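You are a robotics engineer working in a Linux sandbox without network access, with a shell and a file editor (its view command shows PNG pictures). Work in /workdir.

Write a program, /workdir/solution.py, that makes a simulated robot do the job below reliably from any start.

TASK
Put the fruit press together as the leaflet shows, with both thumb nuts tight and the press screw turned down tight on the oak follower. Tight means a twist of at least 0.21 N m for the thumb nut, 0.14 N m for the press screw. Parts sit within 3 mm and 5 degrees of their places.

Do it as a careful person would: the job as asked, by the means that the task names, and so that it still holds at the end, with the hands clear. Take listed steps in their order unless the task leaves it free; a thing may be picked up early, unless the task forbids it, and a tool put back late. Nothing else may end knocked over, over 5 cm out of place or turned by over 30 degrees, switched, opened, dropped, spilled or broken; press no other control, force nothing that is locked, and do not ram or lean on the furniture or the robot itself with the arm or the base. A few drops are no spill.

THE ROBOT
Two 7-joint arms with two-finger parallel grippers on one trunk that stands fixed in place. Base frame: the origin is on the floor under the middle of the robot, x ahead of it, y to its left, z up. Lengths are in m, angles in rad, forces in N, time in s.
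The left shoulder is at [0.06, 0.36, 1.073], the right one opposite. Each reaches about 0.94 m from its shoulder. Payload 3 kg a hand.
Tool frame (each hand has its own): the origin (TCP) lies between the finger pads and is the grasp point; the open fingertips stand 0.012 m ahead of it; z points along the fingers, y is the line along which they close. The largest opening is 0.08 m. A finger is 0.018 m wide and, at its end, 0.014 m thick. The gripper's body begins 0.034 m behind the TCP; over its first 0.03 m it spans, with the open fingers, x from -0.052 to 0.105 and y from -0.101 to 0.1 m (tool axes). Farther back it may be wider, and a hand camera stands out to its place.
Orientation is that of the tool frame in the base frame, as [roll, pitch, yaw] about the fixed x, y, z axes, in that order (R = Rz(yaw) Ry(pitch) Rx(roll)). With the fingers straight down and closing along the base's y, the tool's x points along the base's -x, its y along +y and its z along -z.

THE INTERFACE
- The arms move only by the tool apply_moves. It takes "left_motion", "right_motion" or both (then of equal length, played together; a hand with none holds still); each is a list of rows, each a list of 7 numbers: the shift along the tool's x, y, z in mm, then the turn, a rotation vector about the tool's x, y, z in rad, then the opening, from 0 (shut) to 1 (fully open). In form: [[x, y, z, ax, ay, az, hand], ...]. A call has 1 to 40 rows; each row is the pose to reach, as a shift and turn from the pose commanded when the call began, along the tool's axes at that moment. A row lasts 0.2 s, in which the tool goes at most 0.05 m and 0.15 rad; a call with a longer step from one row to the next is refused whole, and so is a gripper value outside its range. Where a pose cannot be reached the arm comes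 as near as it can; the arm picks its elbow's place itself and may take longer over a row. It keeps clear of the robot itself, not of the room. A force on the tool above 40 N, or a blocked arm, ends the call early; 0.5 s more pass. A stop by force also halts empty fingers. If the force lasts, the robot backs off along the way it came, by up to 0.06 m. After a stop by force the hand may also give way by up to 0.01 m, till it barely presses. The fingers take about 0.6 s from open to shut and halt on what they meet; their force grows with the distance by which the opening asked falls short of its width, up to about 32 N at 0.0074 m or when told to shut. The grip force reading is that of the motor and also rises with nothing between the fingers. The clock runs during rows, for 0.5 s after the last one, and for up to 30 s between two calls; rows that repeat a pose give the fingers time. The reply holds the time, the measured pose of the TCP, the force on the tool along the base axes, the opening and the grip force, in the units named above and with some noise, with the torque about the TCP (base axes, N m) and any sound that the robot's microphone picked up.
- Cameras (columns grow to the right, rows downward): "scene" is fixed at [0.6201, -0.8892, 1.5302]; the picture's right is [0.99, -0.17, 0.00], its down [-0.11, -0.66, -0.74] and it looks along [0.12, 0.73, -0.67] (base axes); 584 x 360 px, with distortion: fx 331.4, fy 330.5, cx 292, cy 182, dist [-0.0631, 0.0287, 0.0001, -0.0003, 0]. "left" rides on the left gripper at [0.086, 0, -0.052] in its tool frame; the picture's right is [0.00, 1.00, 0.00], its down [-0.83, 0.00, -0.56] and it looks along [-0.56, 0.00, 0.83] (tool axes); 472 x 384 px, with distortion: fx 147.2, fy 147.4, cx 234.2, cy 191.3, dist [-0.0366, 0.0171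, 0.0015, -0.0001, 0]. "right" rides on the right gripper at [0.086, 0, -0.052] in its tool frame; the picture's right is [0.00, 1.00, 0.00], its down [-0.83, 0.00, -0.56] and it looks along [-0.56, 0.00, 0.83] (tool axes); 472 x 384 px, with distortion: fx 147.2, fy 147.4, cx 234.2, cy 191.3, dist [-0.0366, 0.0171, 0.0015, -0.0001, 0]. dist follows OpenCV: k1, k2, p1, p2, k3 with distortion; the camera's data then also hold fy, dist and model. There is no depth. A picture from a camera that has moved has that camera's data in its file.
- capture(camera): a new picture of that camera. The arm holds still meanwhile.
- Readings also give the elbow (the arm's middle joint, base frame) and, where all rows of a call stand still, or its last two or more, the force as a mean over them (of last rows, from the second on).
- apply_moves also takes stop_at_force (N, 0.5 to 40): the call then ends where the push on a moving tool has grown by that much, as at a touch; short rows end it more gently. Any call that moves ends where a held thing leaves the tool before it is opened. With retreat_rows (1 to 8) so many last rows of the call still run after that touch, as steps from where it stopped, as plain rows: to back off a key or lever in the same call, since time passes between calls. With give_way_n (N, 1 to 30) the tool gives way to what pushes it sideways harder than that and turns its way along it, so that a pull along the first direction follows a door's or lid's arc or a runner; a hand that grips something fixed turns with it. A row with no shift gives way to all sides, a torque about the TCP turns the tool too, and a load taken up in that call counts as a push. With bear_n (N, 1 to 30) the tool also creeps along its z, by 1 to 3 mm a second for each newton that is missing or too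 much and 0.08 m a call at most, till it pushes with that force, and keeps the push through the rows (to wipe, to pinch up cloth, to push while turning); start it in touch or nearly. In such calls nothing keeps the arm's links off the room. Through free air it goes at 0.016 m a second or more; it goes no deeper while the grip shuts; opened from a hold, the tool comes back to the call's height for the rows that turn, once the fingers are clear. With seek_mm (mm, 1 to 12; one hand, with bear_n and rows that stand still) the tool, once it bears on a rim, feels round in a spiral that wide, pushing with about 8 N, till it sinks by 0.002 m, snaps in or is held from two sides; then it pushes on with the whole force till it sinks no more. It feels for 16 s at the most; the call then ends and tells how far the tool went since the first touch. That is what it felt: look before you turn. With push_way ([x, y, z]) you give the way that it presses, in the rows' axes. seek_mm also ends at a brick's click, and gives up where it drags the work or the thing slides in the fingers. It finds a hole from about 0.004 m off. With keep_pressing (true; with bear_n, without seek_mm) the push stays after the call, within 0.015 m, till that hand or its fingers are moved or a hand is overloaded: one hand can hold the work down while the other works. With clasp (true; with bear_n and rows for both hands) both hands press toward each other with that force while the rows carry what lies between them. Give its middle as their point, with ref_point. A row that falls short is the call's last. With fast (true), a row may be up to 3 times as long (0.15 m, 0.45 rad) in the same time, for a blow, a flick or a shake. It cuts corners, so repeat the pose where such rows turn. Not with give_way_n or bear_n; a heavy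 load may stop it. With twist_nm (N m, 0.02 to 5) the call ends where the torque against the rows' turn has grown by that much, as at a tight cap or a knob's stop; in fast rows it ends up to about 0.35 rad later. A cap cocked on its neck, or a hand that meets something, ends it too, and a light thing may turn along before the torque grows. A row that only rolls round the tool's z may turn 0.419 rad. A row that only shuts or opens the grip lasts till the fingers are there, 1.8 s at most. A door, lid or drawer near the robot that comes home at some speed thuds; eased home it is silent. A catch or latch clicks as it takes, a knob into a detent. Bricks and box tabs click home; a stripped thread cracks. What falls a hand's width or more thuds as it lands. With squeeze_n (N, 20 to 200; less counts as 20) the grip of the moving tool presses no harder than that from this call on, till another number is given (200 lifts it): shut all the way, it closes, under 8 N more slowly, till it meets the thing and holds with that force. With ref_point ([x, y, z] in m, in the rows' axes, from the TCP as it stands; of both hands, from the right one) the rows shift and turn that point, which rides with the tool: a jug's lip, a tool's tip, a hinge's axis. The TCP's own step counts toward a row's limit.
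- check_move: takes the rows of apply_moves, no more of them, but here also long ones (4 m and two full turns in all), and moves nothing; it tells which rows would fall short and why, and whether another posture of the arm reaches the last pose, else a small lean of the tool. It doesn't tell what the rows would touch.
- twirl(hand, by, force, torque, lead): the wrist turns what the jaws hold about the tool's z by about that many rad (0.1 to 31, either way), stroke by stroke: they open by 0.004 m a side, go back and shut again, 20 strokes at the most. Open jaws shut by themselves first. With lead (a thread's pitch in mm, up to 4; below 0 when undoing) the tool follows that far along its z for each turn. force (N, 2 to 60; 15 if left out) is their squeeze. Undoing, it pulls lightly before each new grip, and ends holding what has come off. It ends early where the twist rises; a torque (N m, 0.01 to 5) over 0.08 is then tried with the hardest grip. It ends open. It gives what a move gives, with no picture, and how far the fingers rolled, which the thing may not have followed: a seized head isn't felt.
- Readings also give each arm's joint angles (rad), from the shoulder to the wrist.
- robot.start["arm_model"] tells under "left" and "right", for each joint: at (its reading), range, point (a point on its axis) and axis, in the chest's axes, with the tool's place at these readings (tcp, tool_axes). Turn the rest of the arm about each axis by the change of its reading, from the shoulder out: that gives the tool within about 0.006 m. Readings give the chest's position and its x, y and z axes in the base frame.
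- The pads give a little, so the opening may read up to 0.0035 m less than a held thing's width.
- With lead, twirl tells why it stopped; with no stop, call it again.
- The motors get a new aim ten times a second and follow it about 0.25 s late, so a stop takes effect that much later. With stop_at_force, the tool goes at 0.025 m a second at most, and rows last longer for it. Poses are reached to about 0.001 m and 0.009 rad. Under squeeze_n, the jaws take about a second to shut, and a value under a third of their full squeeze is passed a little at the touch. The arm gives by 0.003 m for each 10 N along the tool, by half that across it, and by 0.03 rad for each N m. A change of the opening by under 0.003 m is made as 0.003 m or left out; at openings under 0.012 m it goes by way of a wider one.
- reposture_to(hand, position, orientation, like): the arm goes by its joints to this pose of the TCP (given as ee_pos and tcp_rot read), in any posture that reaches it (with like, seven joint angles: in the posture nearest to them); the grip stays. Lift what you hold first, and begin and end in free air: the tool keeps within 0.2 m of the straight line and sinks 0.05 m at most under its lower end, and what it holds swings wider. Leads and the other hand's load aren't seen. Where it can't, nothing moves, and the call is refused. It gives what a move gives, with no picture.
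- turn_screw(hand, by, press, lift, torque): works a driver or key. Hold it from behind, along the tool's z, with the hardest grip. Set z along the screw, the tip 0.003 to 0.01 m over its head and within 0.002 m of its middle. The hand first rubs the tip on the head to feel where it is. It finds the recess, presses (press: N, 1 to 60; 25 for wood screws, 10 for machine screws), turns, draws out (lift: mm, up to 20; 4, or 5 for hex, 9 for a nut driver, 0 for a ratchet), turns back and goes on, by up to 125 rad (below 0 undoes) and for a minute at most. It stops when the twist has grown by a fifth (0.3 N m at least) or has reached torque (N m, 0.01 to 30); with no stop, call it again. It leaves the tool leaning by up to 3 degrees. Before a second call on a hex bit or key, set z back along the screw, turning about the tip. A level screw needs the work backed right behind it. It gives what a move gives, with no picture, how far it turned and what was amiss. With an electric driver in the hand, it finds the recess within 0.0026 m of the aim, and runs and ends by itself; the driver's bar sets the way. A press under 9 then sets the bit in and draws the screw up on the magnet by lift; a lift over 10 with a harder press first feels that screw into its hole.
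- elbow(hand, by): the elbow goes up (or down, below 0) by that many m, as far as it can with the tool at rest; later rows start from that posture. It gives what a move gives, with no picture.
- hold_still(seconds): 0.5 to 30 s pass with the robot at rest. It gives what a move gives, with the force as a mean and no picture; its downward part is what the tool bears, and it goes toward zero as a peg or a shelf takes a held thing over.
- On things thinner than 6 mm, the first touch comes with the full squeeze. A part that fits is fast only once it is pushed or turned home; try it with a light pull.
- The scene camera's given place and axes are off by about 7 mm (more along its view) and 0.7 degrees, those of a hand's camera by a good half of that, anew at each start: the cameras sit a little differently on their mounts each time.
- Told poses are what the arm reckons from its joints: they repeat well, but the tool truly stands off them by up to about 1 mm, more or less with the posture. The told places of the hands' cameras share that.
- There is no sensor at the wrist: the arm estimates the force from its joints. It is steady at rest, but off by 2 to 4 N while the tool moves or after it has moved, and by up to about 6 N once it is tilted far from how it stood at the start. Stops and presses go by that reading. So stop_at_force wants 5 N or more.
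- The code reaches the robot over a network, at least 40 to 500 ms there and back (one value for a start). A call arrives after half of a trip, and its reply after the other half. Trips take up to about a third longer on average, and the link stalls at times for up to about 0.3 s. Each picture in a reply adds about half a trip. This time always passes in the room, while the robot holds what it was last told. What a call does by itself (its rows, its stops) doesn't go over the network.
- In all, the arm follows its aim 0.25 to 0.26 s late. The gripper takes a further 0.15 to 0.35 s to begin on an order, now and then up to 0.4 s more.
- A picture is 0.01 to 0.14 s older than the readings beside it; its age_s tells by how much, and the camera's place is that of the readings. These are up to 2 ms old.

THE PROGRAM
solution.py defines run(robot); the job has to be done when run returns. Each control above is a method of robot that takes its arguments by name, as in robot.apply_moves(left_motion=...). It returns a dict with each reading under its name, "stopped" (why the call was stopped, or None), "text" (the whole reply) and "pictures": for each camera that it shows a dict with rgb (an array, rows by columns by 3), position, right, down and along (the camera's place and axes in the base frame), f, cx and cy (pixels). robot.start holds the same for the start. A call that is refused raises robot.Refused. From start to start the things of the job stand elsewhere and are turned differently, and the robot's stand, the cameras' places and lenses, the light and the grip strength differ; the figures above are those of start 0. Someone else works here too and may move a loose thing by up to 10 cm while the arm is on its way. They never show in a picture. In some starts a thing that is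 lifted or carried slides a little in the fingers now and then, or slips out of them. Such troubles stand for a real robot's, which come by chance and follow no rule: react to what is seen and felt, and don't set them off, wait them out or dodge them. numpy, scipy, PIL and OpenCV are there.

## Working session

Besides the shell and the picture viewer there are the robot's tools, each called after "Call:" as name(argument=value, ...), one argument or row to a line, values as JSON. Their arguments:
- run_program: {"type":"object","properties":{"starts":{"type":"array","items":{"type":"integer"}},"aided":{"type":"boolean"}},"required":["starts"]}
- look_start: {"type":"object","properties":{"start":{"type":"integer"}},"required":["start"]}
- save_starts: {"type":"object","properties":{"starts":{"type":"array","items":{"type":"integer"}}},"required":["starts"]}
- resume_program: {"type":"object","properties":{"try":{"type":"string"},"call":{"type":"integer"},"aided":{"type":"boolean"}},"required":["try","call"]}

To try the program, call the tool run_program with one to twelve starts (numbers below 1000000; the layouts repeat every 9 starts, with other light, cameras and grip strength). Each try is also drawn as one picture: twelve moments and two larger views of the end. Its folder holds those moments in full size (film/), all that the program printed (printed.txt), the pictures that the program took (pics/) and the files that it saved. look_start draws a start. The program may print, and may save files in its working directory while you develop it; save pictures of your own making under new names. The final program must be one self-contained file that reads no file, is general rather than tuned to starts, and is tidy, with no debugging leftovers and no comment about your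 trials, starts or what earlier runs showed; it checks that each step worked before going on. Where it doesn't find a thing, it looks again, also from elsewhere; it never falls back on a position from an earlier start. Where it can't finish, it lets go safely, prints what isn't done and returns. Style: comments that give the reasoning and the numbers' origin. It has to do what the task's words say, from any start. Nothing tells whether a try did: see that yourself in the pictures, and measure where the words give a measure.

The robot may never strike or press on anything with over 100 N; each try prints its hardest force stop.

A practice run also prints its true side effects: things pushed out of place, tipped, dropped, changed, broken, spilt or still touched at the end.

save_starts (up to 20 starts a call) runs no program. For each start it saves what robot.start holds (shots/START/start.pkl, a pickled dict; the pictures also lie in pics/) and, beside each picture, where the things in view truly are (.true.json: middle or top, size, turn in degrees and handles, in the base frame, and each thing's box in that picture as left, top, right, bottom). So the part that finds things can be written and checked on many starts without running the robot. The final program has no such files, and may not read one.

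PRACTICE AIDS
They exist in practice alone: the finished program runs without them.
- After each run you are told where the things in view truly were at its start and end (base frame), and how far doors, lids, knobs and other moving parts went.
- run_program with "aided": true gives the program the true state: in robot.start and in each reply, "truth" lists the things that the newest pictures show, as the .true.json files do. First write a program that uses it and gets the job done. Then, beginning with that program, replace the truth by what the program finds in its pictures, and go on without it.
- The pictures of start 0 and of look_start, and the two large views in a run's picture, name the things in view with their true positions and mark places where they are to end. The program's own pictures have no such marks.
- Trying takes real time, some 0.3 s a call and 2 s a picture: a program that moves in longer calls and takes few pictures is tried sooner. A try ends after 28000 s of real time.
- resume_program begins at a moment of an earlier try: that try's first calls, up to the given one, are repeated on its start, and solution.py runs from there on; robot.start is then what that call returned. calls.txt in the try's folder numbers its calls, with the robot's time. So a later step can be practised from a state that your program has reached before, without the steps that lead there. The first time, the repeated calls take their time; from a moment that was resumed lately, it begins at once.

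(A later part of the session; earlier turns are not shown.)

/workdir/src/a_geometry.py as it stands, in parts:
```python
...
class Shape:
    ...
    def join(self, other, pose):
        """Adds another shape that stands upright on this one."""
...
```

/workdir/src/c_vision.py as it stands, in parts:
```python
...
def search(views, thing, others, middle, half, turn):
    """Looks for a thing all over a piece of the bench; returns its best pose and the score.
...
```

Call:
run_program(
  starts=[33,34,35,36,37,38,39,40,41],
)

```text
start 33: the program ran to its end; ended at 8491 s after 4118 calls; force stops 4, the hardest at 63 N; side effects: none; picture: runs/025_start33/film.png
truly, at the start (base frame, m): press base middle [0.773, -0.078, 0.843], turned -95.0 degrees; pierced drain disc middle [0.908, 0.356, 0.748], turned -85.0 degrees; basket stave middle [0.664, 0.262, 0.8], turned -102.0 degrees; basket stave middle [0.651, 0.202, 0.8], turned -102.0 degrees; basket stave middle [0.715, 0.251, 0.8], turned -102.0 degrees; basket stave middle [0.702, 0.191, 0.8], turned -102.0 degrees; basket stave middle [0.766, 0.24, 0.8], turned -102.0 degrees; basket stave middle [0.753, 0.18, 0.8], turned -102.0 degrees; basket stave middle [0.661, -0.289, 0.8], turned -90.0 degrees; basket stave middle [0.66, -0.351, 0.8], turned -90.0 degrees; basket stave middle [0.713, -0.289, 0.8], turned -90.0 degrees; basket stave middle [0.712, -0.351, 0.8], turned -90.0 degrees; basket stave middle [0.765, -0.289, 0.8], turned -90.0 degrees; black hoop middle [0.904, 0.18, 0.75], turned -92.0 degrees; oak follower middle [0.869, -0.316, 0.799], turned -88.0 degrees; red crossbar middle [0.856, -0.448, 0.753], turned -1.0 degrees
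truly, at the end (base frame, m): press base middle [0.674, -0.066, 0.843], turned -93.0 degrees; pierced drain disc middle [0.689, -0.067, 0.778], turned -19.0 degrees; basket stave middle [0.623, -0.081, 0.823], turned -77.0 degrees; basket stave middle [0.676, -0.131, 0.822], turned -11.0 degrees; basket stave middle [0.643, -0.114, 0.822], turned -44.0 degrees; basket stave middle [0.745, -0.034, 0.823], turned -61.0 degrees; basket stave middle [0.719, -0.008, 0.822], turned -28.0 degrees; basket stave middle [0.683, -0.001, 0.822], turned -175.0 degrees; basket stave middle [0.742, -0.105, 0.823], turned -126.0 degrees; basket stave middle [0.617, -0.348, 0.766], turned -93.0 degrees; basket stave middle [0.712, -0.128, 0.822], turned -159.0 degrees; basket stave middle [0.707, -0.35, 0.8], turned -90.0 degrees; basket stave middle [0.648, -0.014, 0.822], turned -143.0 degrees; black hoop middle [0.687, -0.066, 0.868], turned -93.0 degrees; oak follower middle [0.831, -0.334, 0.812], turned -66.0 degrees; red crossbar middle [0.862, -0.445, 0.753], turned -2.0 degrees
FAILED put in stave 10 of 11 attempts
FAILED put in hoop 1 of 1 attempts
FAILED put in follower 1 of 1 attempts
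FAILED put in sleeve 2 of 2 no sleeve is to be seen
FAILED put in crossbar 1 of 1 attempts
calls 4118 sim 8491.3 real 11994

start 34: the program ran to its end; ended at 2195 s after 807 calls; force stops 0; side effects: none; picture: runs/025_start34/film.png
truly, at the start (base frame, m): press base middle [0.74, -0.011, 0.843], turned -92.0 degrees; pierced drain disc middle [0.892, 0.417, 0.748], turned -84.0 degrees; basket stave middle [0.632, 0.252, 0.8], turned -76.0 degrees; basket stave middle [0.647, 0.191, 0.8], turned -76.0 degrees; basket stave middle [0.683, 0.264, 0.8], turned -76.0 degrees; basket stave middle [0.697, 0.204, 0.8], turned -76.0 degrees; basket stave middle [0.733, 0.276, 0.8], turned -76.0 degrees; basket stave middle [0.748, 0.216, 0.8], turned -76.0 degrees; basket stave middle [0.621, -0.216, 0.8], turned -91.0 degrees; basket stave middle [0.62, -0.278, 0.8], turned -91.0 degrees; basket stave middle [0.673, -0.217, 0.8], turned -91.0 degrees; basket stave middle [0.672, -0.279, 0.8], turned -91.0 degrees; basket stave middle [0.725, -0.218, 0.8], turned -91.0 degrees; black hoop middle [0.922, 0.246, 0.75], turned -82.0 degrees; oak follower middle [0.828, -0.247, 0.799], turned -84.0 degrees; red crossbar middle [0.783, -0.412, 0.753], turned 3.0 degrees
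truly, at the end (base frame, m): press base middle [0.661, -0.017, 0.843], turned -94.0 degrees; basket stave middle [0.611, -0.032, 0.822], turned -78.0 degrees; basket stave middle [0.671, 0.048, 0.822], turned 4.0 degrees; basket stave middle [0.661, -0.083, 0.822], turned -12.0 degrees; basket stave middle [0.729, -0.058, 0.822], turned -127.0 degrees; basket stave middle [0.629, -0.065, 0.822], turned -45.0 degrees; basket stave middle [0.734, 0.014, 0.822], turned -62.0 degrees; basket stave middle [0.741, -0.023, 0.823], turned -94.0 degrees; basket stave middle [0.699, -0.08, 0.823], turned -160.0 degrees; basket stave middle [0.614, 0.005, 0.822], turned -110.0 degrees; basket stave middle [0.636, 0.035, 0.823], turned -143.0 degrees; black hoop middle [0.677, -0.019, 0.868], turned -99.0 degrees; oak follower middle [0.676, -0.018, 0.847], turned -63.0 degrees; red crossbar middle [0.676, -0.019, 0.925], turned 86.0 degrees; spacer sleeve middle [0.685, 0.106, 0.876], turned -121.0 degrees; spacer sleeve middle [0.667, -0.143, 0.876], turned -176.0 degrees
calls 807 sim 2194.4 real 2947

start 35: the program ran to its end; ended at 2322 s after 780 calls; force stops 0; side effects: none; picture: runs/025_start35/film.png
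truly, at the start (base frame, m): press base middle [0.807, 0.118, 0.843], turned -78.0 degrees; pierced drain disc middle [0.854, 0.593, 0.748], turned -104.0 degrees; basket stave middle [0.587, 0.35, 0.8], turned -75.0 degrees; basket stave middle [0.603, 0.29, 0.8], turned -75.0 degrees; basket stave middle [0.637, 0.363, 0.8], turned -75.0 degrees; basket stave middle [0.653, 0.303, 0.8], turned -75.0 degrees; basket stave middle [0.688, 0.376, 0.8], turned -75.0 degrees; basket stave middle [0.703, 0.316, 0.8], turned -75.0 degrees; basket stave middle [0.711, -0.115, 0.8], turned -101.0 degrees; basket stave middle [0.698, -0.176, 0.8], turned -101.0 degrees; basket stave middle [0.762, -0.125, 0.8], turned -101.0 degrees; basket stave middle [0.749, -0.186, 0.8], turned -101.0 degrees; basket stave middle [0.813, -0.136, 0.8], turned -101.0 degrees; black hoop middle [0.848, 0.404, 0.75], turned -84.0 degrees; oak follower middle [0.92, -0.119, 0.799], turned -83.0 degrees; red crossbar middle [0.819, -0.279, 0.753], turned 9.0 degrees
truly, at the end (base frame, m): press base middle [0.656, 0.102, 0.843], turned -75.0 degrees; basket stave middle [0.714, 0.154, 0.823], turned -42.0 degrees; basket stave middle [0.614, 0.071, 0.822], turned -58.0 degrees; basket stave middle [0.713, 0.055, 0.822], turned -140.0 degrees; basket stave middle [0.733, 0.086, 0.823], turned -107.0 degrees; basket stave middle [0.734, 0.123, 0.823], turned -75.0 degrees; basket stave middle [0.679, 0.04, 0.822], turned -173.0 degrees; basket stave middle [0.642, 0.047, 0.823], turned 154.0 degrees; basket stave middle [0.841, -0.053, 0.746], turned -95.0 degrees; basket stave middle [0.644, 0.166, 0.822], turned -157.0 degrees; black hoop middle [0.668, 0.105, 0.868], turned -122.0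 degrees; oak follower middle [0.67, 0.106, 0.847], turned -87.0 degrees; red crossbar middle [0.67, 0.106, 0.925], turned 105.0 degrees; spacer sleeve middle [0.703, -0.015, 0.876], turned -142.0 degrees; thumb nut middle [0.703, -0.015, 0.945], turned -38.0 degrees; thumb nut middle [0.638, 0.226, 0.945], turned -79.0 degrees
FAILED put in stave 11 of 11 attempts
calls 780 sim 2321.6 real 2985

start 36: the program ran to its end; ended at 1872 s after 684 calls; force stops 0; side effects: press sleeve1 on the floor; picture: runs/025_start36/film.png
truly, at the start (base frame, m): press base middle [0.753, -0.043, 0.843], turned -81.0 degrees; pierced drain disc middle [0.91, 0.425, 0.748], turned -96.0 degrees; basket stave middle [0.627, 0.29, 0.8], turned -99.0 degrees; basket stave middle [0.616, 0.228, 0.8], turned -99.0 degrees; basket stave middle [0.678, 0.281, 0.8], turned -99.0 degrees; basket stave middle [0.668, 0.22, 0.8], turned -99.0 degrees; basket stave middle [0.729, 0.273, 0.8], turned -99.0 degrees; basket stave middle [0.719, 0.211, 0.8], turned -99.0 degrees; basket stave middle [0.631, -0.271, 0.8], turned -84.0 degrees; basket stave middle [0.638, -0.333, 0.8], turned -84.0 degrees; basket stave middle [0.683, -0.265, 0.8], turned -84.0 degrees; basket stave middle [0.689, -0.327, 0.8], turned -84.0 degrees; basket stave middle [0.734, -0.26, 0.8], turned -84.0 degrees; black hoop middle [0.88, 0.216, 0.75], turned -91.0 degrees; oak follower middle [0.87, -0.297, 0.799], turned -83.0 degrees; red crossbar middle [0.838, -0.424, 0.753], turned 0.0 degrees
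truly, at the end (base frame, m): press base middle [0.653, -0.031, 0.843], turned -76.0 degrees; basket stave middle [0.73, -0.049, 0.822], turned -108.0 degrees; basket stave middle [0.678, 0.037, 0.823], turned -10.0 degrees; basket stave middle [0.61, -0.062, 0.823], turned -59.0 degrees; basket stave middle [0.642, 0.033, 0.823], turned -157.0 degrees; basket stave middle [0.637, -0.087, 0.822], turned -26.0 degrees; basket stave middle [0.674, -0.094, 0.822], turned 6.0 degrees; basket stave middle [0.731, -0.011, 0.822], turned -76.0 degrees; basket stave middle [0.602, -0.025, 0.823], turned -92.0 degrees; basket stave middle [0.712, 0.021, 0.822], turned -43.0 degrees; basket stave middle [0.709, -0.078, 0.823], turned -141.0 degrees; black hoop middle [0.669, -0.029, 0.868], turned -59.0 degrees; oak follower middle [0.667, -0.028, 0.847], turned -31.0 degrees; red crossbar middle [0.667, -0.028, 0.919], turned 104.0 degrees; spacer sleeve middle [0.698, -0.148, 0.876], turned -94.0 degrees; spacer sleeve middle [0.452, 0.585, 0.01], turned 123.0 degrees
FAILED put in sleeve 2 of 2 no sleeve is to be seen
calls 684 sim 1872.3 real 2512

start 37: the program ran to its end; ended at 3707 s after 1464 calls; force stops 0; side effects: none; picture: runs/025_start37/film.png
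truly, at the start (base frame, m): press base middle [0.758, 0.123, 0.843], turned -84.0 degrees; pierced drain disc middle [0.754, 0.598, 0.748], turned -82.0 degrees; basket stave middle [0.567, 0.366, 0.8], turned -59.0 degrees; basket stave middle [0.6, 0.313, 0.8], turned -59.0 degrees; basket stave middle [0.612, 0.393, 0.8], turned -59.0 degrees; basket stave middle [0.644, 0.34, 0.8], turned -59.0 degrees; basket stave middle [0.656, 0.42, 0.8], turned -59.0 degrees; basket stave middle [0.689, 0.367, 0.8], turned -59.0 degrees; basket stave middle [0.696, -0.117, 0.8], turned -74.0 degrees; basket stave middle [0.713, -0.176, 0.8], turned -74.0 degrees; basket stave middle [0.746, -0.102, 0.8], turned -74.0 degrees; basket stave middle [0.763, -0.162, 0.8], turned -74.0 degrees; basket stave middle [0.796, -0.088, 0.8], turned -74.0 degrees; black hoop middle [0.832, 0.402, 0.75], turned -82.0 degrees; oak follower middle [0.912, -0.121, 0.799], turned -79.0 degrees; red crossbar middle [0.882, -0.241, 0.753], turned 5.0 degrees
truly, at the end (base frame, m): press base middle [0.648, 0.108, 0.843], turned -85.0 degrees; basket stave middle [0.728, 0.114, 0.822], turned -86.0 degrees; basket stave middle [0.624, 0.056, 0.823], turned 144.0 degrees; basket stave middle [0.715, 0.149, 0.822], turned -53.0 degrees; basket stave middle [0.601, 0.085, 0.822], turned -69.0 degrees; basket stave middle [0.72, 0.078, 0.823], turned -118.0 degrees; basket stave middle [0.685, 0.171, 0.822], turned -20.0 degrees; basket stave middle [0.694, 0.052, 0.823], turned -151.0 degrees; basket stave middle [0.598, 0.122, 0.822], turned -102.0 degrees; basket stave middle [0.648, 0.173, 0.822], turned -167.0 degrees; basket stave middle [0.616, 0.155, 0.822], turned -135.0 degrees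; basket stave middle [0.658, 0.044, 0.823], turned 177.0 degrees; black hoop middle [0.662, 0.112, 0.868], turned -62.0 degrees; oak follower middle [0.663, 0.109, 0.847], turned -31.0 degrees; red crossbar middle [0.662, 0.109, 0.919], turned 94.0 degrees; spacer sleeve middle [0.673, -0.016, 0.876], turned -138.0 degrees
FAILED put in sleeve 2 of 2 no sleeve is to be seen
calls 1464 sim 3707.0 real 5641

start 38: the program ran to its end; ended at 2113 s after 827 calls; force stops 0; side effects: press stave7 on the floor; press sleeve0 is still touched; press sleeve0 was dropped, not set down; press nut1 was dropped, not set down; press bar was dropped, not set down; picture: runs/025_start38/film.png
truly, at the start (base frame, m): press base middle [0.804, 0.026, 0.843], turned -98.0 degrees; pierced drain disc middle [0.839, 0.467, 0.748], turned -77.0 degrees; basket stave middle [0.615, 0.343, 0.8], turned -107.0 degrees; basket stave middle [0.598, 0.283, 0.8], turned -107.0 degrees; basket stave middle [0.665, 0.328, 0.8], turned -107.0 degrees; basket stave middle [0.648, 0.269, 0.8], turned -107.0 degrees; basket stave middle [0.715, 0.313, 0.8], turned -107.0 degrees; basket stave middle [0.697, 0.254, 0.8], turned -107.0 degrees; basket stave middle [0.657, -0.208, 0.8], turned -85.0 degrees; basket stave middle [0.662, -0.27, 0.8], turned -85.0 degrees; basket stave middle [0.709, -0.204, 0.8], turned -85.0 degrees; basket stave middle [0.714, -0.266, 0.8], turned -85.0 degrees; basket stave middle [0.761, -0.2, 0.8], turned -85.0 degrees; black hoop middle [0.857, 0.306, 0.75], turned -86.0 degrees; oak follower middle [0.91, -0.221, 0.799], turned -94.0 degrees; red crossbar middle [0.878, -0.343, 0.753], turned 9.0 degrees
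truly, at the end (base frame, m): press base middle [0.669, 0.01, 0.843], turned -107.0 degrees; basket stave middle [0.725, -0.045, 0.822], turned -140.0 degrees; basket stave middle [0.617, 0.006, 0.822], turned -91.0 degrees; basket stave middle [0.654, -0.054, 0.822], turned 154.0 degrees; basket stave middle [0.627, -0.029, 0.822], turned -58.0 degrees; basket stave middle [0.693, 0.071, 0.822], turned -9.0 degrees; basket stave middle [0.691, -0.06, 0.822], turned -172.0 degrees; basket stave middle [-0.062, -0.563, 0.006], turned -82.0 degrees; basket stave middle [0.746, -0.014, 0.822], turned -107.0 degrees; basket stave middle [0.656, 0.065, 0.822], turned -156.0 degrees; basket stave middle [0.746, 0.023, 0.822], turned -75.0 degrees; black hoop middle [0.683, 0.005, 0.867], turned -91.0 degrees; oak follower middle [0.683, 0.005, 0.846], turned -6.0 degrees; red crossbar middle [0.682, 0.006, 0.919], turned 73.0 degrees; spacer sleeve middle [0.103, 0.086, 0.15], turned 77.0 degrees; spacer sleeve middle [0.646, -0.114, 0.876], turned -159.0 degrees
FAILED put in stave 11 of 11 no stave is to be seen
FAILED put in sleeve 2 of 2 no sleeve is to be seen
calls 827 sim 2113.1 real 3302

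start 39: the program ran to its end; ended at 3471 s after 1258 calls; force stops 0; side effects: press stave5 on the floor; picture: runs/025_start39/film.png
truly, at the start (base frame, m): press base middle [0.814, -0.129, 0.843], turned -95.0 degrees; pierced drain disc middle [0.942, 0.291, 0.748], turned -99.0 degrees; basket stave middle [0.664, 0.158, 0.8], turned -97.0 degrees; basket stave middle [0.656, 0.096, 0.8], turned -97.0 degrees; basket stave middle [0.715, 0.152, 0.8], turned -97.0 degrees; basket stave middle [0.708, 0.09, 0.8], turned -97.0 degrees; basket stave middle [0.767, 0.146, 0.8], turned -97.0 degrees; basket stave middle [0.76, 0.085, 0.8], turned -97.0 degrees; basket stave middle [0.62, -0.374, 0.8], turned -100.0 degrees; basket stave middle [0.609, -0.435, 0.8], turned -100.0 degrees; basket stave middle [0.671, -0.383, 0.8], turned -100.0 degrees; basket stave middle [0.66, -0.444, 0.8], turned -100.0 degrees; basket stave middle [0.723, -0.392, 0.8], turned -100.0 degrees; black hoop middle [0.897, 0.11, 0.75], turned -97.0 degrees; oak follower middle [0.867, -0.418, 0.799], turned -96.0 degrees; red crossbar middle [0.698, -0.532, 0.753], turned -7.0 degrees
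truly, at the end (base frame, m): press base middle [0.654, -0.107, 0.843], turned -94.0 degrees; basket stave middle [0.604, -0.123, 0.822], turned -78.0 degrees; basket stave middle [0.655, -0.173, 0.822], turned -12.0 degrees; basket stave middle [0.622, -0.155, 0.822], turned -45.0 degrees; basket stave middle [0.663, -0.042, 0.822], turned 5.0 degrees; basket stave middle [0.699, -0.05, 0.822], turned -28.0 degrees; basket stave middle [0.678, 0.29, 0.006], turned -30.0 degrees; basket stave middle [0.721, -0.147, 0.822], turned -126.0 degrees; basket stave middle [0.734, -0.112, 0.822], turned -94.0 degrees; basket stave middle [0.692, -0.17, 0.822], turned -159.0 degrees; basket stave middle [0.606, -0.085, 0.822], turned -110.0 degrees; basket stave middle [0.726, -0.076, 0.822], turned -61.0 degrees; black hoop middle [0.67, 0.023, 0.872], turned 56.0 degrees; oak follower middle [0.668, -0.108, 0.847], turned -49.0 degrees; red crossbar middle [0.668, -0.109, 0.949], turned 87.0 degrees; spacer sleeve middle [0.709, 0.424, 0.75], turned 166.0 degrees
FAILED put in crossbar 1 of 1 no crossbar is to be seen
FAILED put in thumb nut 1 of 2 attempts
FAILED put in press screw 1 of 1 attempts
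calls 1258 sim 3471.2 real 4909

start 40: the program ran to its end; ended at 1433 s after 564 calls; force stops 0; side effects: none; picture: runs/025_start40/film.png
truly, at the start (base frame, m): press base middle [0.765, 0.012, 0.843], turned -79.0 degrees; pierced drain disc middle [0.848, 0.515, 0.748], turned -107.0 degrees; basket stave middle [0.611, 0.319, 0.8], turned -82.0 degrees; basket stave middle [0.62, 0.258, 0.8], turned -82.0 degrees; basket stave middle [0.662, 0.327, 0.8], turned -82.0 degrees; basket stave middle [0.671, 0.265, 0.8], turned -82.0 degrees; basket stave middle [0.714, 0.334, 0.8], turned -82.0 degrees; basket stave middle [0.723, 0.273, 0.8], turned -82.0 degrees; basket stave middle [0.652, -0.208, 0.8], turned -83.0 degrees; basket stave middle [0.659, -0.27, 0.8], turned -83.0 degrees; basket stave middle [0.704, -0.202, 0.8], turned -83.0 degrees; basket stave middle [0.711, -0.264, 0.8], turned -83.0 degrees; basket stave middle [0.755, -0.196, 0.8], turned -83.0 degrees; black hoop middle [0.873, 0.304, 0.75], turned -95.0 degrees; oak follower middle [0.86, -0.211, 0.799], turned -83.0 degrees; red crossbar middle [0.772, -0.336, 0.753], turned 8.0 degrees
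truly, at the end (base frame, m): press base middle [0.665, 0.003, 0.843], turned -78.0 degrees; basket stave middle [0.62, -0.025, 0.822], turned -62.0 degrees; basket stave middle [0.683, -0.061, 0.822], turned 3.0 degrees; basket stave middle [0.743, 0.019, 0.823], turned -78.0 degrees; basket stave middle [0.646, -0.052, 0.822], turned -29.0 degrees; basket stave middle [0.74, -0.018, 0.823], turned -111.0 degrees; basket stave middle [0.694, 0.07, 0.823], turned -13.0 degrees; basket stave middle [0.718, -0.048, 0.822], turned -144.0 degrees; basket stave middle [0.613, 0.011, 0.822], turned -95.0 degrees; basket stave middle [0.726, 0.051, 0.823], turned -46.0 degrees; basket stave middle [0.627, 0.046, 0.822], turned -128.0 degrees; basket stave middle [0.657, 0.068, 0.822], turned -160.0 degrees; black hoop middle [0.678, 0.005, 0.868], turned -114.0 degrees; oak follower middle [0.679, 0.005, 0.847], turned -33.0 degrees; red crossbar middle [0.678, 0.006, 0.919], turned 102.0 degrees; spacer sleeve middle [0.601, 0.459, 0.788], turned -82.0 degrees
FAILED put in sleeve 2 of 2 no sleeve is to be seen
calls 564 sim 1432.6 real 1909

start 41: the program ran to its end; ended at 1914 s after 823 calls; force stops 0; side effects: press spindle on the floor; picture: runs/025_start41/film.png
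truly, at the start (base frame, m): press base middle [0.779, -0.075, 0.843], turned -103.0 degrees; pierced drain disc middle [0.908, 0.369, 0.748], turned -105.0 degrees; basket stave middle [0.633, 0.207, 0.8], turned -83.0 degrees; basket stave middle [0.64, 0.146, 0.8], turned -83.0 degrees; basket stave middle [0.684, 0.213, 0.8], turned -83.0 degrees; basket stave middle [0.692, 0.152, 0.8], turned -83.0 degrees; basket stave middle [0.736, 0.219, 0.8], turned -83.0 degrees; basket stave middle [0.743, 0.158, 0.8], turned -83.0 degrees; basket stave middle [0.635, -0.312, 0.8], turned -96.0 degrees; basket stave middle [0.628, -0.374, 0.8], turned -96.0 degrees; basket stave middle [0.686, -0.318, 0.8], turned -96.0 degrees; basket stave middle [0.679, -0.38, 0.8], turned -96.0 degrees; basket stave middle [0.738, -0.324, 0.8], turned -96.0 degrees; black hoop middle [0.883, 0.201, 0.75], turned -88.0 degrees; oak follower middle [0.913, -0.334, 0.799], turned -92.0 degrees; red crossbar middle [0.798, -0.454, 0.753], turned -3.0 degrees
truly, at the end (base frame, m): press base middle [0.668, -0.066, 0.843], turned -106.0 degrees; basket stave middle [0.655, -0.13, 0.822], turned -25.0 degrees; basket stave middle [0.654, -0.01, 0.822], turned 25.0 degrees; basket stave middle [0.627, -0.106, 0.822], turned -57.0 degrees; basket stave middle [0.725, -0.019, 0.822], turned -41.0 degrees; basket stave middle [0.616, -0.07, 0.822], turned -90.0 degrees; basket stave middle [0.692, -0.004, 0.822], turned -8.0 degrees; basket stave middle [0.725, -0.119, 0.823], turned -139.0 degrees; basket stave middle [0.626, -0.034, 0.822], turned -123.0 degrees; basket stave middle [0.692, -0.135, 0.823], turned -172.0 degrees; basket stave middle [0.745, -0.088, 0.822], turned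 -106.0 degrees; basket stave middle [0.746, -0.051, 0.822], turned -73.0 degrees; black hoop middle [0.682, -0.069, 0.868], turned -85.0 degrees; oak follower middle [0.683, -0.069, 0.847], turned -48.0 degrees; red crossbar middle [0.682, -0.069, 0.925], turned 74.0 degrees; spacer sleeve middle [0.647, -0.189, 0.876], turned -113.0 degrees
FAILED put in press screw 1 of 1 no press screw is to be seen
calls 823 sim 1914.2 real 2723
```

```bash
cd /workdir; cat > dev/epi.py <<'E'
import sys,glob,re
for d in sorted(sum((glob.glob(f'/workdir/runs/{a}*') for a in sys.argv[1:]),[])):
    task=None; cur=[]; hot=False
    def flush():
        if hot:
            out=[]
            for c in cur: out.append(c)
            if len(out)>26: out=out[:20]+[f'..{len(out)}..']+out[-4:]
            print(d[-2:],task[7:].replace(' of ','/'),'@'+n0,' '.join(out))
    for l in open(d+'/log.txt'):
        if '] ' not in l: continue
        n=l[1:].split()[0]; t=l.split('] ',1)[1].strip()
        if t.startswith('====='):
            if t[6:]!=task: flush(); task=t[6:]; cur=[]; hot=False; n0=n
        elif t.startswith('DROPPED'): hot=True; cur=[('DROP'+re.search(r' (\d+) \[',t)[1])]; n0=n
        elif t.startswith('hunt'):
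            hot=True; m=re.search(r' (0.0?2) .*tilt (\d+) worth (.*)',t); cur.append(('H' if m[1]=='0.2' else 'h')+m[2]+':'+m[3].replace('0.','.'))
        elif t.startswith('take'): cur.append('T')
        elif t.startswith('setdown'): cur.append('S'+re.search(r'tilt (\d+)',t)[1])
        elif t.startswith('drag'): cur.append('DRAG')
        elif t.startswith('lower'): cur.append('L')
        elif t.startswith('FAILED'): cur.append('**FAILED'); hot=True
        elif t.startswith('!!!!!') and not t.endswith(' x'): hot=True; cur.append('!'+'_'.join(t.split()[-3:])[:22]+'@'+n)
    flush()
E
python3 dev/epi.py 025
```

```text
33 drain disc 1/1 @45 DROP1 H0:.77 h0:.78 T L
33 stave 5/11 @131 DROP2 H90:.66 h90:.71 T S0 H180:.61 h0:.62 T L
33 stave 6/11 @196 DROP3 H90:.69 h90:.74 T S0 H0:.61 h0:.66 T L
33 stave 7/11 @257 DROP2 H90:.23 h180:.14 H90:.34 h91:.18 H180:.48 h169:.18 H173:.34 h27:.10 H9:.13 H7:.31 h17:.42 T L
33 stave 10/11 @380 DROP3 H65:.49 h66:.65 T !where_it_was@396 H114:.51 h66:.66 T !where_it_was@414 H114:.55 h114:.66 T !where_it_was@432 H114:.53 h114:.65 T !where_it_was@450 H114:.53 h66:.63 T ..58.. h66:.62 T !where_it_was@630 **FAILED
33 hoop 1/1 @630 T L !on_its_seat@666 H0:.67 h0:.69 !on_its_seat@703 H0:.67 h0:.65 !on_its_seat@740 H0:.64 h0:.66 !on_its_seat@777 H0:.68 h0:.69 !on_its_seat@814 H0:.67 h0:.67 !on_its_seat@851 H0:.67 h0:.63 ..46.. H0:.66 h0:.66 !on_its_seat@1184 **FAILED
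33 follower 1/1 @1184 T !to_the_follower@1186 T L !not_go_in@1346 S0 H0:.57 h0:.56 T L !not_go_in@1525 S0 H15:.54 h15:.56 T L !to_be_seen@1551 S15 H16:.56 h16:.54 ..84.. T L !of_the_fingers@1849 **FAILED
33 sleeve 1/2 @1858 DROP1 H0:.65 h0:.74 T L !not_go_in@2018 S0 H0:.64 h180:.70 T L !of_the_fingers@2044 H0:.66 h180:.73 T L !not_go_in@2208 S0 H0:.66 h0:.74 ..79.. H180:.20 h27:.11 T L
33 sleeve 2/2 @3516 H90:.29 h90:.24 H90:.27 h85:.12 H90:.17 H0:.20 h90:.05 H180:.20 h90:.09 !to_be_seen@3580 **FAILED
33 crossbar 1/1 @3580 T L !to_be_seen@3588 S0 H0:.80 h0:.80 T L !to_be_seen@3616 S0 H0:.79 h0:.80 T L !to_be_seen@3644 S0 H0:.80 h0:.80 T L ..88.. T L !to_be_seen@3980 **FAILED
33 thumb nut 1/2 @3995 DROP16 H90:.22 !the_measured_one@4003 H0:.22 !the_measured_one@4011 H50:.32 !the_measured_one@4023 H51:.28 !the_measured_one@4036 H90:.22 h0:.10 H2:.44 h2:.57 T L
33 thumb nut 2/2 @4082 DROP2 H0:.80 h0:.80 T L
34 stave 1/11 @56 DROP2 H0:.61 h0:.62 T L !of_the_fingers@76 H0:.59 h0:.61 T L
34 stave 2/11 @111 DROP2 H173:.37 h173:.35 T S0 !of_the_fingers@131 H90:.61 h90:.63 T L
34 stave 5/11 @186 T S180 H0:.54 h0:.58 T L
34 stave 6/11 @251 DROP1 H159:.41 h159:.42 T L
34 stave 11/11 @342 DROP3 H180:.25 h7:.39 T L
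34 follower 1/1 @398 DROP1 H0:.58 h0:.62 T L
34 sleeve 1/2 @429 DROP1 H90:.05 H180:-.02 H90:.34 h90:.13 H83:.22 h90:.30 H89:.22 h90:.11 H90:.10 H0:.21 h78:.13 T !on_the_sleeve@513 H0:.58 h0:.67 H0:.55 h180:.62 T L
34 sleeve 2/2 @551 DROP2 H0:.59 h0:.70 T L
34 crossbar 1/1 @582 DROP2 H0:.70 h0:.70 T L
34 thumb nut 1/2 @613 DROP2 H0:.62 h0:.73 T L
34 thumb nut 2/2 @643 DROP1 H0:.65 h0:.76 T L
34 press screw 1/1 @678 DROP3 H107:.45 h105:.49 T S77 H77:.13 H76:.47 h76:.41 T !has_been_moved@724 T !the_press_screw@731 H76:.54 h76:.51 T L !of_the_fingers@751 H77:.10 H0:.05 H77:.16 H0:.06 H76:.61 h76:.57 T L
35 stave 5/11 @102 T L !of_the_fingers@108 H0:.65 h0:.61 T L
35 stave 8/11 @174 DROP5 H90:.52 h90:.52 T L
35 stave 11/11 @227 DRAG H90:.60 h90:.57 DRAG H90:.50 h90:.53 DRAG H90:.53 h90:.54 DRAG H90:.61 h90:.57 DRAG H90:.58 h90:.62 DRAG H90:.61 h90:.65 DRAG H90:.53 ..44.. H90:.59 h90:.63 DRAG **FAILED
35 hoop 1/1 @531 DROP1 H0:.66 h0:.69 T L
35 sleeve 1/2 @583 DROP3 H0:.70 h180:.71 T L
35 thumb nut 1/2 @649 DROP2 H22:.53 h0:.80 T L
35 thumb nut 2/2 @676 T !where_it_was@678 H90:.41 h90:.53 T S11 H0:.60 h0:.71 T L !of_the_fingers@724 H0:.61 h0:.73 T L
35 press screw 1/1 @755 DROP3 H0:.66 h0:.61 T L
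36 drain disc 1/1 @45 DROP4 H0:.84 h0:.77 DRAG H0:.79 h0:.81 T L
36 stave 1/11 @99 DROP2 H0:.59 h0:.63 T L
36 stave 3/11 @149 DROP1 H0:.61 h0:.65 T L
36 stave 5/11 @199 DROP1 H0:.60 h0:.58 T L
36 stave 7/11 @248 DROP2 H6:.47 h173:.45 T L
36 stave 8/11 @282 DROP3 H0:.60 h0:.60 T L
36 follower 1/1 @375 DROP2 H0:.58 h0:.61 T L
36 sleeve 1/2 @406 DROP5 H90:.13 H0:.14 H180:.17 H134:.23 h130:.10 H180:.19 h0:.07 H0:.15 H0:.19 h26:.10 T L
36 sleeve 2/2 @487 H0:.06 H90:.24 h90:.13 H90:.07 H180:.20 h90:.08 H180:.20 h0:.08 !to_be_seen@544 **FAILED
36 crossbar 1/1 @544 T L !on_its_seat@566 H0:.44 h0:.48 T L
36 thumb nut 1/2 @598 DROP4 H0:.75 h0:.82 T L
36 thumb nut 2/2 @628 DROP0 H0:.78 h0:.80 T L
36 press screw 1/1 @659 DROP3 H0:.61 h0:.59 T L
37 drain disc 1/1 @37 T !has_been_moved@40 T L
37 stave 1/11 @58 DROP5 H41:.52 h41:.55 T !on_the_stave@78 H0:.42 h7:.48 T S0 H0:.60 h0:.60 T L
37 stave 3/11 @143 T S0 H0:.65 h180:.68 T L
37 stave 5/11 @194 T !on_the_stave@200 H7:.41 h7:.43 T S0 H180:.63 h180:.66 T L
37 stave 6/11 @261 DROP3 H90:.43 h98:.52 T S0 H0:.60 h180:.61 T L
37 stave 7/11 @323 DROP4 H27:.42 h28:.45 T S0 H0:.53 h180:.57 T L
37 stave 8/11 @395 T !on_the_stave@401 H171:.38 h172:.37 T S0 H0:.57 h180:.59 T L
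37 stave 11/11 @488 DROP3 H0:.55 h0:.57 T L
37 sleeve 1/2 @552 DROP19 H180:.09 H90:.06 H90:.37 h90:.28 H0:.17 H180:.23 h92:.10 H90:.31 h90:.29 H90:.22 h90:.13 T L !not_go_in@754 S0 H0:.61 h0:.71 H180:.18 h90:.05 ..32.. H90:.22 h90:.16 T L
37 sleeve 2/2 @950 H86:.36 h90:.24 H0:.18 h0:.21 H0:.23 h98:.16 H90:.24 h90:.25 H90:.20 h90:.15 !to_be_seen@1022 **FAILED
37 crossbar 1/1 @1047 DROP2 H0:.77 h0:.77 T L !on_its_seat@1185 H0:.30 h3:.63 T L !on_its_seat@1218 H3:.65 h3:.64 T L !on_its_seat@1357 H3:.65 h3:.64 T L
37 press screw 1/1 @1439 DROP1 H0:.66 h0:.58 T L
38 stave 2/11 @74 DROP5 H0:.64 h0:.66 T L
38 stave 4/11 @120 DROP3 H0:.63 h0:.69 T L
38 stave 5/11 @153 DROP1 H90:.70 h90:.72 T S0 H180:.59 h180:.61 T L
38 stave 6/11 @214 DROP1 H0:.64 h0:.67 T L
38 stave 11/11 @302 DROP2 H176:.35 h90:.15 H135:.12 H97:.19 h90:.13 H180:.15 H90:.33 h90:.18 H90:.22 h0:.27 H90:.16 !to_be_seen@381 **FAILED
38 hoop 1/1 @389 DROP1 H0:.65 h0:.72 T L
38 sleeve 1/2 @441 DROP13 H90:.18 H92:.37 h90:.26 H0:.21 h175:.24 H0:.20 h0:.15 H90:.03 H0:.23 h90:.16 H180:.21 h95:.12 T L
38 sleeve 2/2 @538 H72:.24 h90:.08 H0:.20 h0:.14 H180:.21 h90:.08 H90:.03 H180:.18 h90:.11 !to_be_seen@601 **FAILED
38 crossbar 1/1 @608 DROP5 H0:.82 h0:.82 T L !on_its_seat@675 H0:.39 h4:.63 T L
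38 thumb nut 1/2 @741 DROP4 H0:.78 h0:.79 T L
38 press screw 1/1 @802 DROP3 H0:.69 h0:.59 T L
39 drain disc 1/1 @37 DRAG H0:.90 h0:.84 T L
39 stave 4/11 @114 T L !of_the_fingers@120 H0:.62 h0:.62 T L
39 stave 5/11 @154 DROP1 H0:.66 h0:.66 T L
39 stave 8/11 @229 DROP1 H0:.58 h0:.56 T L
39 hoop 1/1 @304 DROP3 H0:.64 h0:.75 T L
39 follower 1/1 @365 DROP3 H0:.52 h0:.56 T L
39 sleeve 1/2 @397 DROP4 H0:.58 h180:.68 T L
39 sleeve 2/2 @428 DROP10 H90:.37 h90:.45 T S0 H180:.19 h90:.09 H0:.21 h0:.18 H96:.34 h2:.31 T L
39 crossbar 1/1 @523 T L !of_the_fingers@571 H71:.50 h90:.08 H90:.18 H27:.13 H18:.15 H70:.17 H89:.25 h90:.12 H0:.11 !to_be_seen@635 **FAILED
39 thumb nut 1/2 @642 DROP2 H0:.67 h0:.79 T L !to_be_seen@662 S0 H0:.70 h0:.80 T L !to_be_seen@689 S0 H0:.66 h0:.79 T L !to_be_seen@716 S0 H0:.70 ..71.. T L !to_be_seen@922 **FAILED
39 press screw 1/1 @922 S0 T L !to_be_seen@936 S0 H0:.61 h0:.56 T L !to_be_seen@962 S0 H0:.61 h0:.55 T L !to_be_seen@988 S0 H0:.60 h0:.58 T ..80.. L !to_be_seen@1250 **FAILED S89
40 stave 2/11 @69 DROP3 H0:.56 h0:.55 T L
40 stave 3/11 @102 DROP1 H0:.50 h0:.57 T L
40 stave 8/11 @188 DROP1 H0:.58 h0:.55 T L
40 stave 11/11 @249 DROP3 H90:.66 h90:.71 T S180 H0:.54 h0:.58 T L
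40 follower 1/1 @339 DROP3 H0:.66 h0:.66 T L
40 sleeve 1/2 @371 DROP3 H0:.51 h0:.60 T L
40 sleeve 2/2 @401 DROP3 H0:.21 h0:.06 H0:.14 H14:.31 h90:.10 H90:.31 h89:.30 H180:.21 h90:.06 H90:.04 H90:.17 !to_be_seen@479 **FAILED
40 thumb nut 1/2 @497 DROP3 H0:.72 h0:.75 T L
40 thumb nut 2/2 @527 DROP2 H0:.67 h0:.78 T L
41 stave 2/11 @68 DROP1 H0:.62 h0:.57 T L
41 stave 3/11 @107 DROP2 H0:.64 h0:.62 T L
41 stave 4/11 @141 DROP5 H168:.46 h168:.48 T L
41 stave 5/11 @263 DROP3 H0:.62 h0:.59 T L
41 stave 6/11 @298 DROP3 H90:.28 h90:.27 H17:.49 h17:.47 T L
41 hoop 1/1 @418 DROP1 H0:.71 h0:.72 T L
41 sleeve 2/2 @480 DROP3 H0:.60 h0:.65 T L
41 thumb nut 2/2 @532 DROP3 H0:.69 h180:.59 T S101 H0:.62 h0:.77 T L
41 press screw 1/1 @600 DROP5 H0:.49 h4:.46 T L !not_go_in@735 S4 H76:.38 h77:.32 T S77 H76:.07 H12:.24 h0:.14 H76:.10 H76:.17 H76:.10 H77:.07 H77:.14 !to_be_seen@821 **FAILED
```

```bash
cd /workdir; export OMP_NUM_THREADS=1; sed -n '/^\[394 .*hunt/,/^\[397 /p' runs/025_start33/log.txt | cut -c1-150;  awk -F'[[ ]' '$2>=630 && $2<=668' runs/025_start33/log.txt | grep -E 'felt|touch|base|inhand' | cut -c1-120; grep -E 'passed its limit|blocked|measured one' runs/025_start33/log.txt | cut -c1-220; cat dev/v.py; python3 dev/v.py -o -c 2 025_start33 394 396
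```

```text
[639 1794] inhand hoop [-0.2  0.8 -0.4] [5. 2. 1.] 0.28
[639 1794] base [1.2 0.5 0. ] [0. 0. 1.] 0.46
[641 1799] felt hoop True [-0.2 -2.   8.8] [ 2. -2. -8.]
[645 1812] touch [0.6931 0.003  0.878 ] 1.4
[648 1824] touch [ 0.6274 -0.0968  0.878 ] -0.3
[650 1828] touch [ 0.7467 -0.1038  0.878 ] 27.4
[653 1841] touch [0.6931 0.003  0.878 ] 0.6
[656 1852] touch [ 0.6274 -0.0968  0.878 ] 0.0
[658 1856] touch [ 0.7467 -0.1038  0.878 ] 28.1
[661 1868] touch [0.6931 0.003  0.878 ] 0.6
[664 1878] touch [ 0.6274 -0.0968  0.878 ] 0.3
[666 1882] touch [ 0.7467 -0.1038  0.878 ] 35.9
[4003 8208] !!!!! Mishap the right hand was stopped on its way: stopped in row 5 (right hand): the force on the tool passed its limit at 63 N (the readings are from after the stop); the commanded pose is now the measured
[4011 8230] !!!!! Mishap the right hand was stopped on its way: stopped in row 6 (right hand): the force on the tool passed its limit at 52 N (the readings are from after the stop); the commanded pose is now the measured
[4023 8262] !!!!! Mishap the right hand was stopped on its way: stopped in row 14 (right hand): the force on the tool passed its limit at 40 N (the readings are from after the stop); the commanded pose is now the measure
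[4036 8295] !!!!! Mishap the right hand was stopped on its way: stopped in row 15 (right hand): the force on the tool passed its limit at 49 N (the readings are from after the stop); the commanded pose is now the measure
# v.py [-o] [-s scale] [-c cols] run n n n ... : pictures of a dev run; -o overlays what was known
exec(open('/workdir/dev/vt.py').read())
import argparse
p=argparse.ArgumentParser(); p.add_argument('-o',action='store_true'); p.add_argument('-s',type=float,default=1.6); p.add_argument('-c',type=int,default=2); p.add_argument('-z',default=''); p.add_argument('a',nargs='+'); a=p.parse_args()
ims=[]; run=None
for x in a.a:
    if '_' in x: run=x; continue
    v,b,held=loadp(run,int(x)); im=v.image[:,:,::-1].astype(np.uint8); x0=y0=0
    if a.z: x0,y0,x1,y1=map(int,a.z.split(',')); im=im[y0:y1,x0:x1]
    im=cv2.resize(im,None,fx=a.s,fy=a.s,interpolation=cv2.INTER_CUBIC)
    if a.o:
        al=b.things+([held] if held else [])
        for t in al:
            e,s=v.visible(t,al); M=inverse(v.pose)@t.pose
            for u in (v.pixels(carry(M,e[:,:3]))[0]-(x0,y0)+0.5)*a.s-0.5: cv2.circle(im,tuple((u*8).astype(int)),7,(0,255,0) if t is not held else (255,255,0),-1,cv2.LINE_AA,3)
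    cv2.putText(im,f'{run} {x}',(5,15),0,0.5,(0,255,255),1); ims.append(im)
cols=min(a.c,len(ims))
while len(ims)%cols: ims.append(ims[0]*0)
h=min(i.shape[0] for i in ims); ims=[i[:h] for i in ims]
cv2.imwrite('/workdir/tmp/a.png',np.vstack([np.hstack(ims[i:i+cols]) for i in range(0,len(ims),cols)]))Traceback (most recent call last):
  File "/workdir/dev/v.py", line 8, in <module>
    v,b,held=loadp(run,int(x)); im=v.image[:,:,::-1].astype(np.uint8); x0=y0=0
             ~~~~~^^^^^^^^^^^^
  File "<string>", line 37, in loadp
IndexError: list index out of range
```

View /workdir/tmp/a.png

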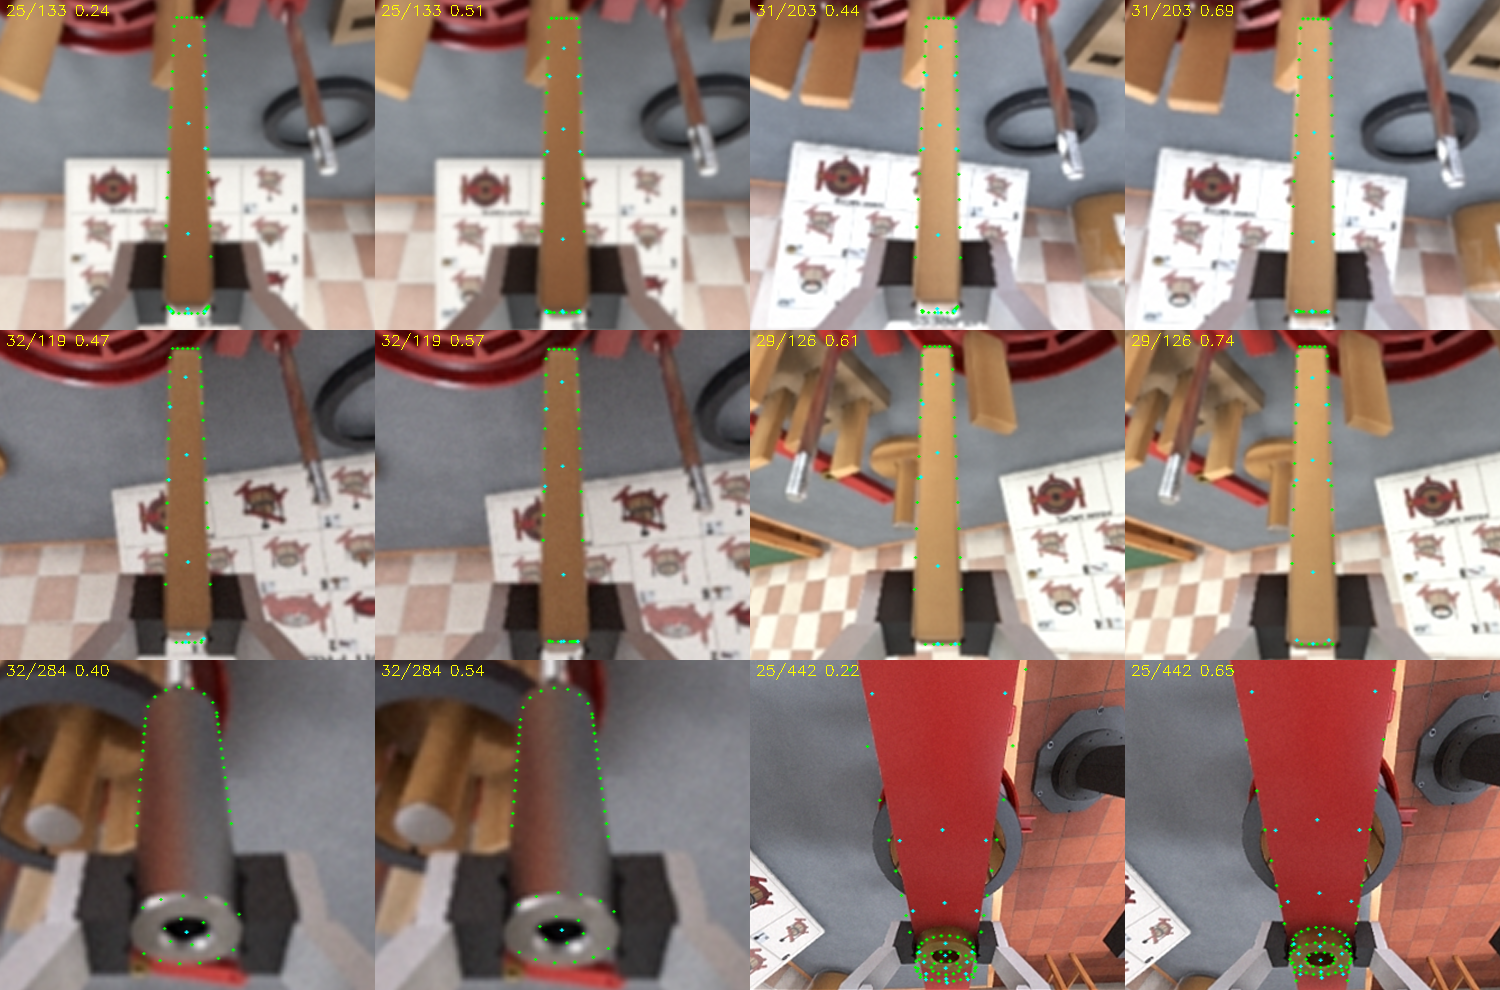

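```bash
cd /workdir; export OMP_NUM_THREADS=1; cat > dev/lg.sh <<'E'
#!/bin/bash
awk -F'[[ ]' -v a=$2 -v b=$3 '$2>=a && $2<=b' /workdir/runs/$1/log.txt | sed 's/  */ /g' | grep -E "${4:-.}" | cut -c1-${5:-170}
E
chmod +x dev/lg.sh; dev/lg.sh 025_start33 394 397; dev/lg.sh 025_start33 646 651; grep -n -m3 '' runs/025_start33/calls.txt | cut -c1-200; python3 dev/v.py -o -c 2 025_start33 392 396
```

```text
[394 1049] apply r 5 [0.6409, -0.3579, 0.9821] [-1.1, 0.6, -2.5] 0.0799 0.0 
[395 1051] apply r 10 [0.6603, -0.3524, 0.8304] [-1.1, 0.7, 0.6] 0.0439 0.1 
[396 1051] look r drift [-0.2 0.6 -0.5 -1.1 -1.6 1.8]
[396 1051] settle stave [-2.9 -3.2 -6.3] [103. -4. -46.] 0.01
[396 1051] search stave [ 0.5854 -0.2269 0.7448] -0.74 up [-0.9 0. 0.4] score 0.08
[396 1051] !!!!! Mishap the stave is no longer where it was
[396 1051] ===== put in stave 10 of 11
[397 1054] apply r 6 [0.6608, -0.3526, 0.9825] [-1.5, 0.7, -3.0] 0.0439 0.0 
[646 1814] apply l 20 [0.6932, 0.0045, 0.9373] [0.4, 1.3, -0.9] 0.0 22.9 
[646 1814] adopt [ 193.2 -495.5 -112.7 -2081.6 3.9 -4.5]
[647 1818] apply r 15 [0.6285, -0.0959, 0.9117] [-0.2, 0.7, 1.6] 0.0 25.3 
[648 1824] apply r 23 F [0.6303, -0.0956, 0.8897] [-2.6, -1.7, 20.4] 0.0 24.4 
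[648 1824] touch [ 0.6274 -0.0968 0.878 ] -0.3
[649 1827] apply r 11 [0.7495, -0.1049, 0.9177] [-2.4, -3.4, 1.9] 0.0 25.1 
[649 1827] adopt [ 2.8 -1.1 6.7 1.4 5.8 13.2]
[650 1828] apply r 25 F [0.7495, -0.1051, 0.9174] [-2.5, -3.4, 1.9] 0.0 24.9 
[650 1828] touch [ 0.7467 -0.1038 0.878 ] 27.4
[651 1833] apply r 19 [0.5008, -0.4994, 1.0886] [0.1, 1.5, -1.1] 0.0 25.2 
[651 1833] adopt [ 0.8 0.6 38.6 -1.6 -2. -1.6]
1:1 2.0 s apply_moves
2:2 2.1 s capture
3:3 4.2 s apply_movesTraceback (most recent call last):
  File "/workdir/dev/v.py", line 8, in <module>
    v,b,held=loadp(run,int(x)); im=v.image[:,:,::-1].astype(np.uint8); x0=y0=0
             ~~~~~^^^^^^^^^^^^
  File "<string>", line 37, in loadp
IndexError: list index out of range
```

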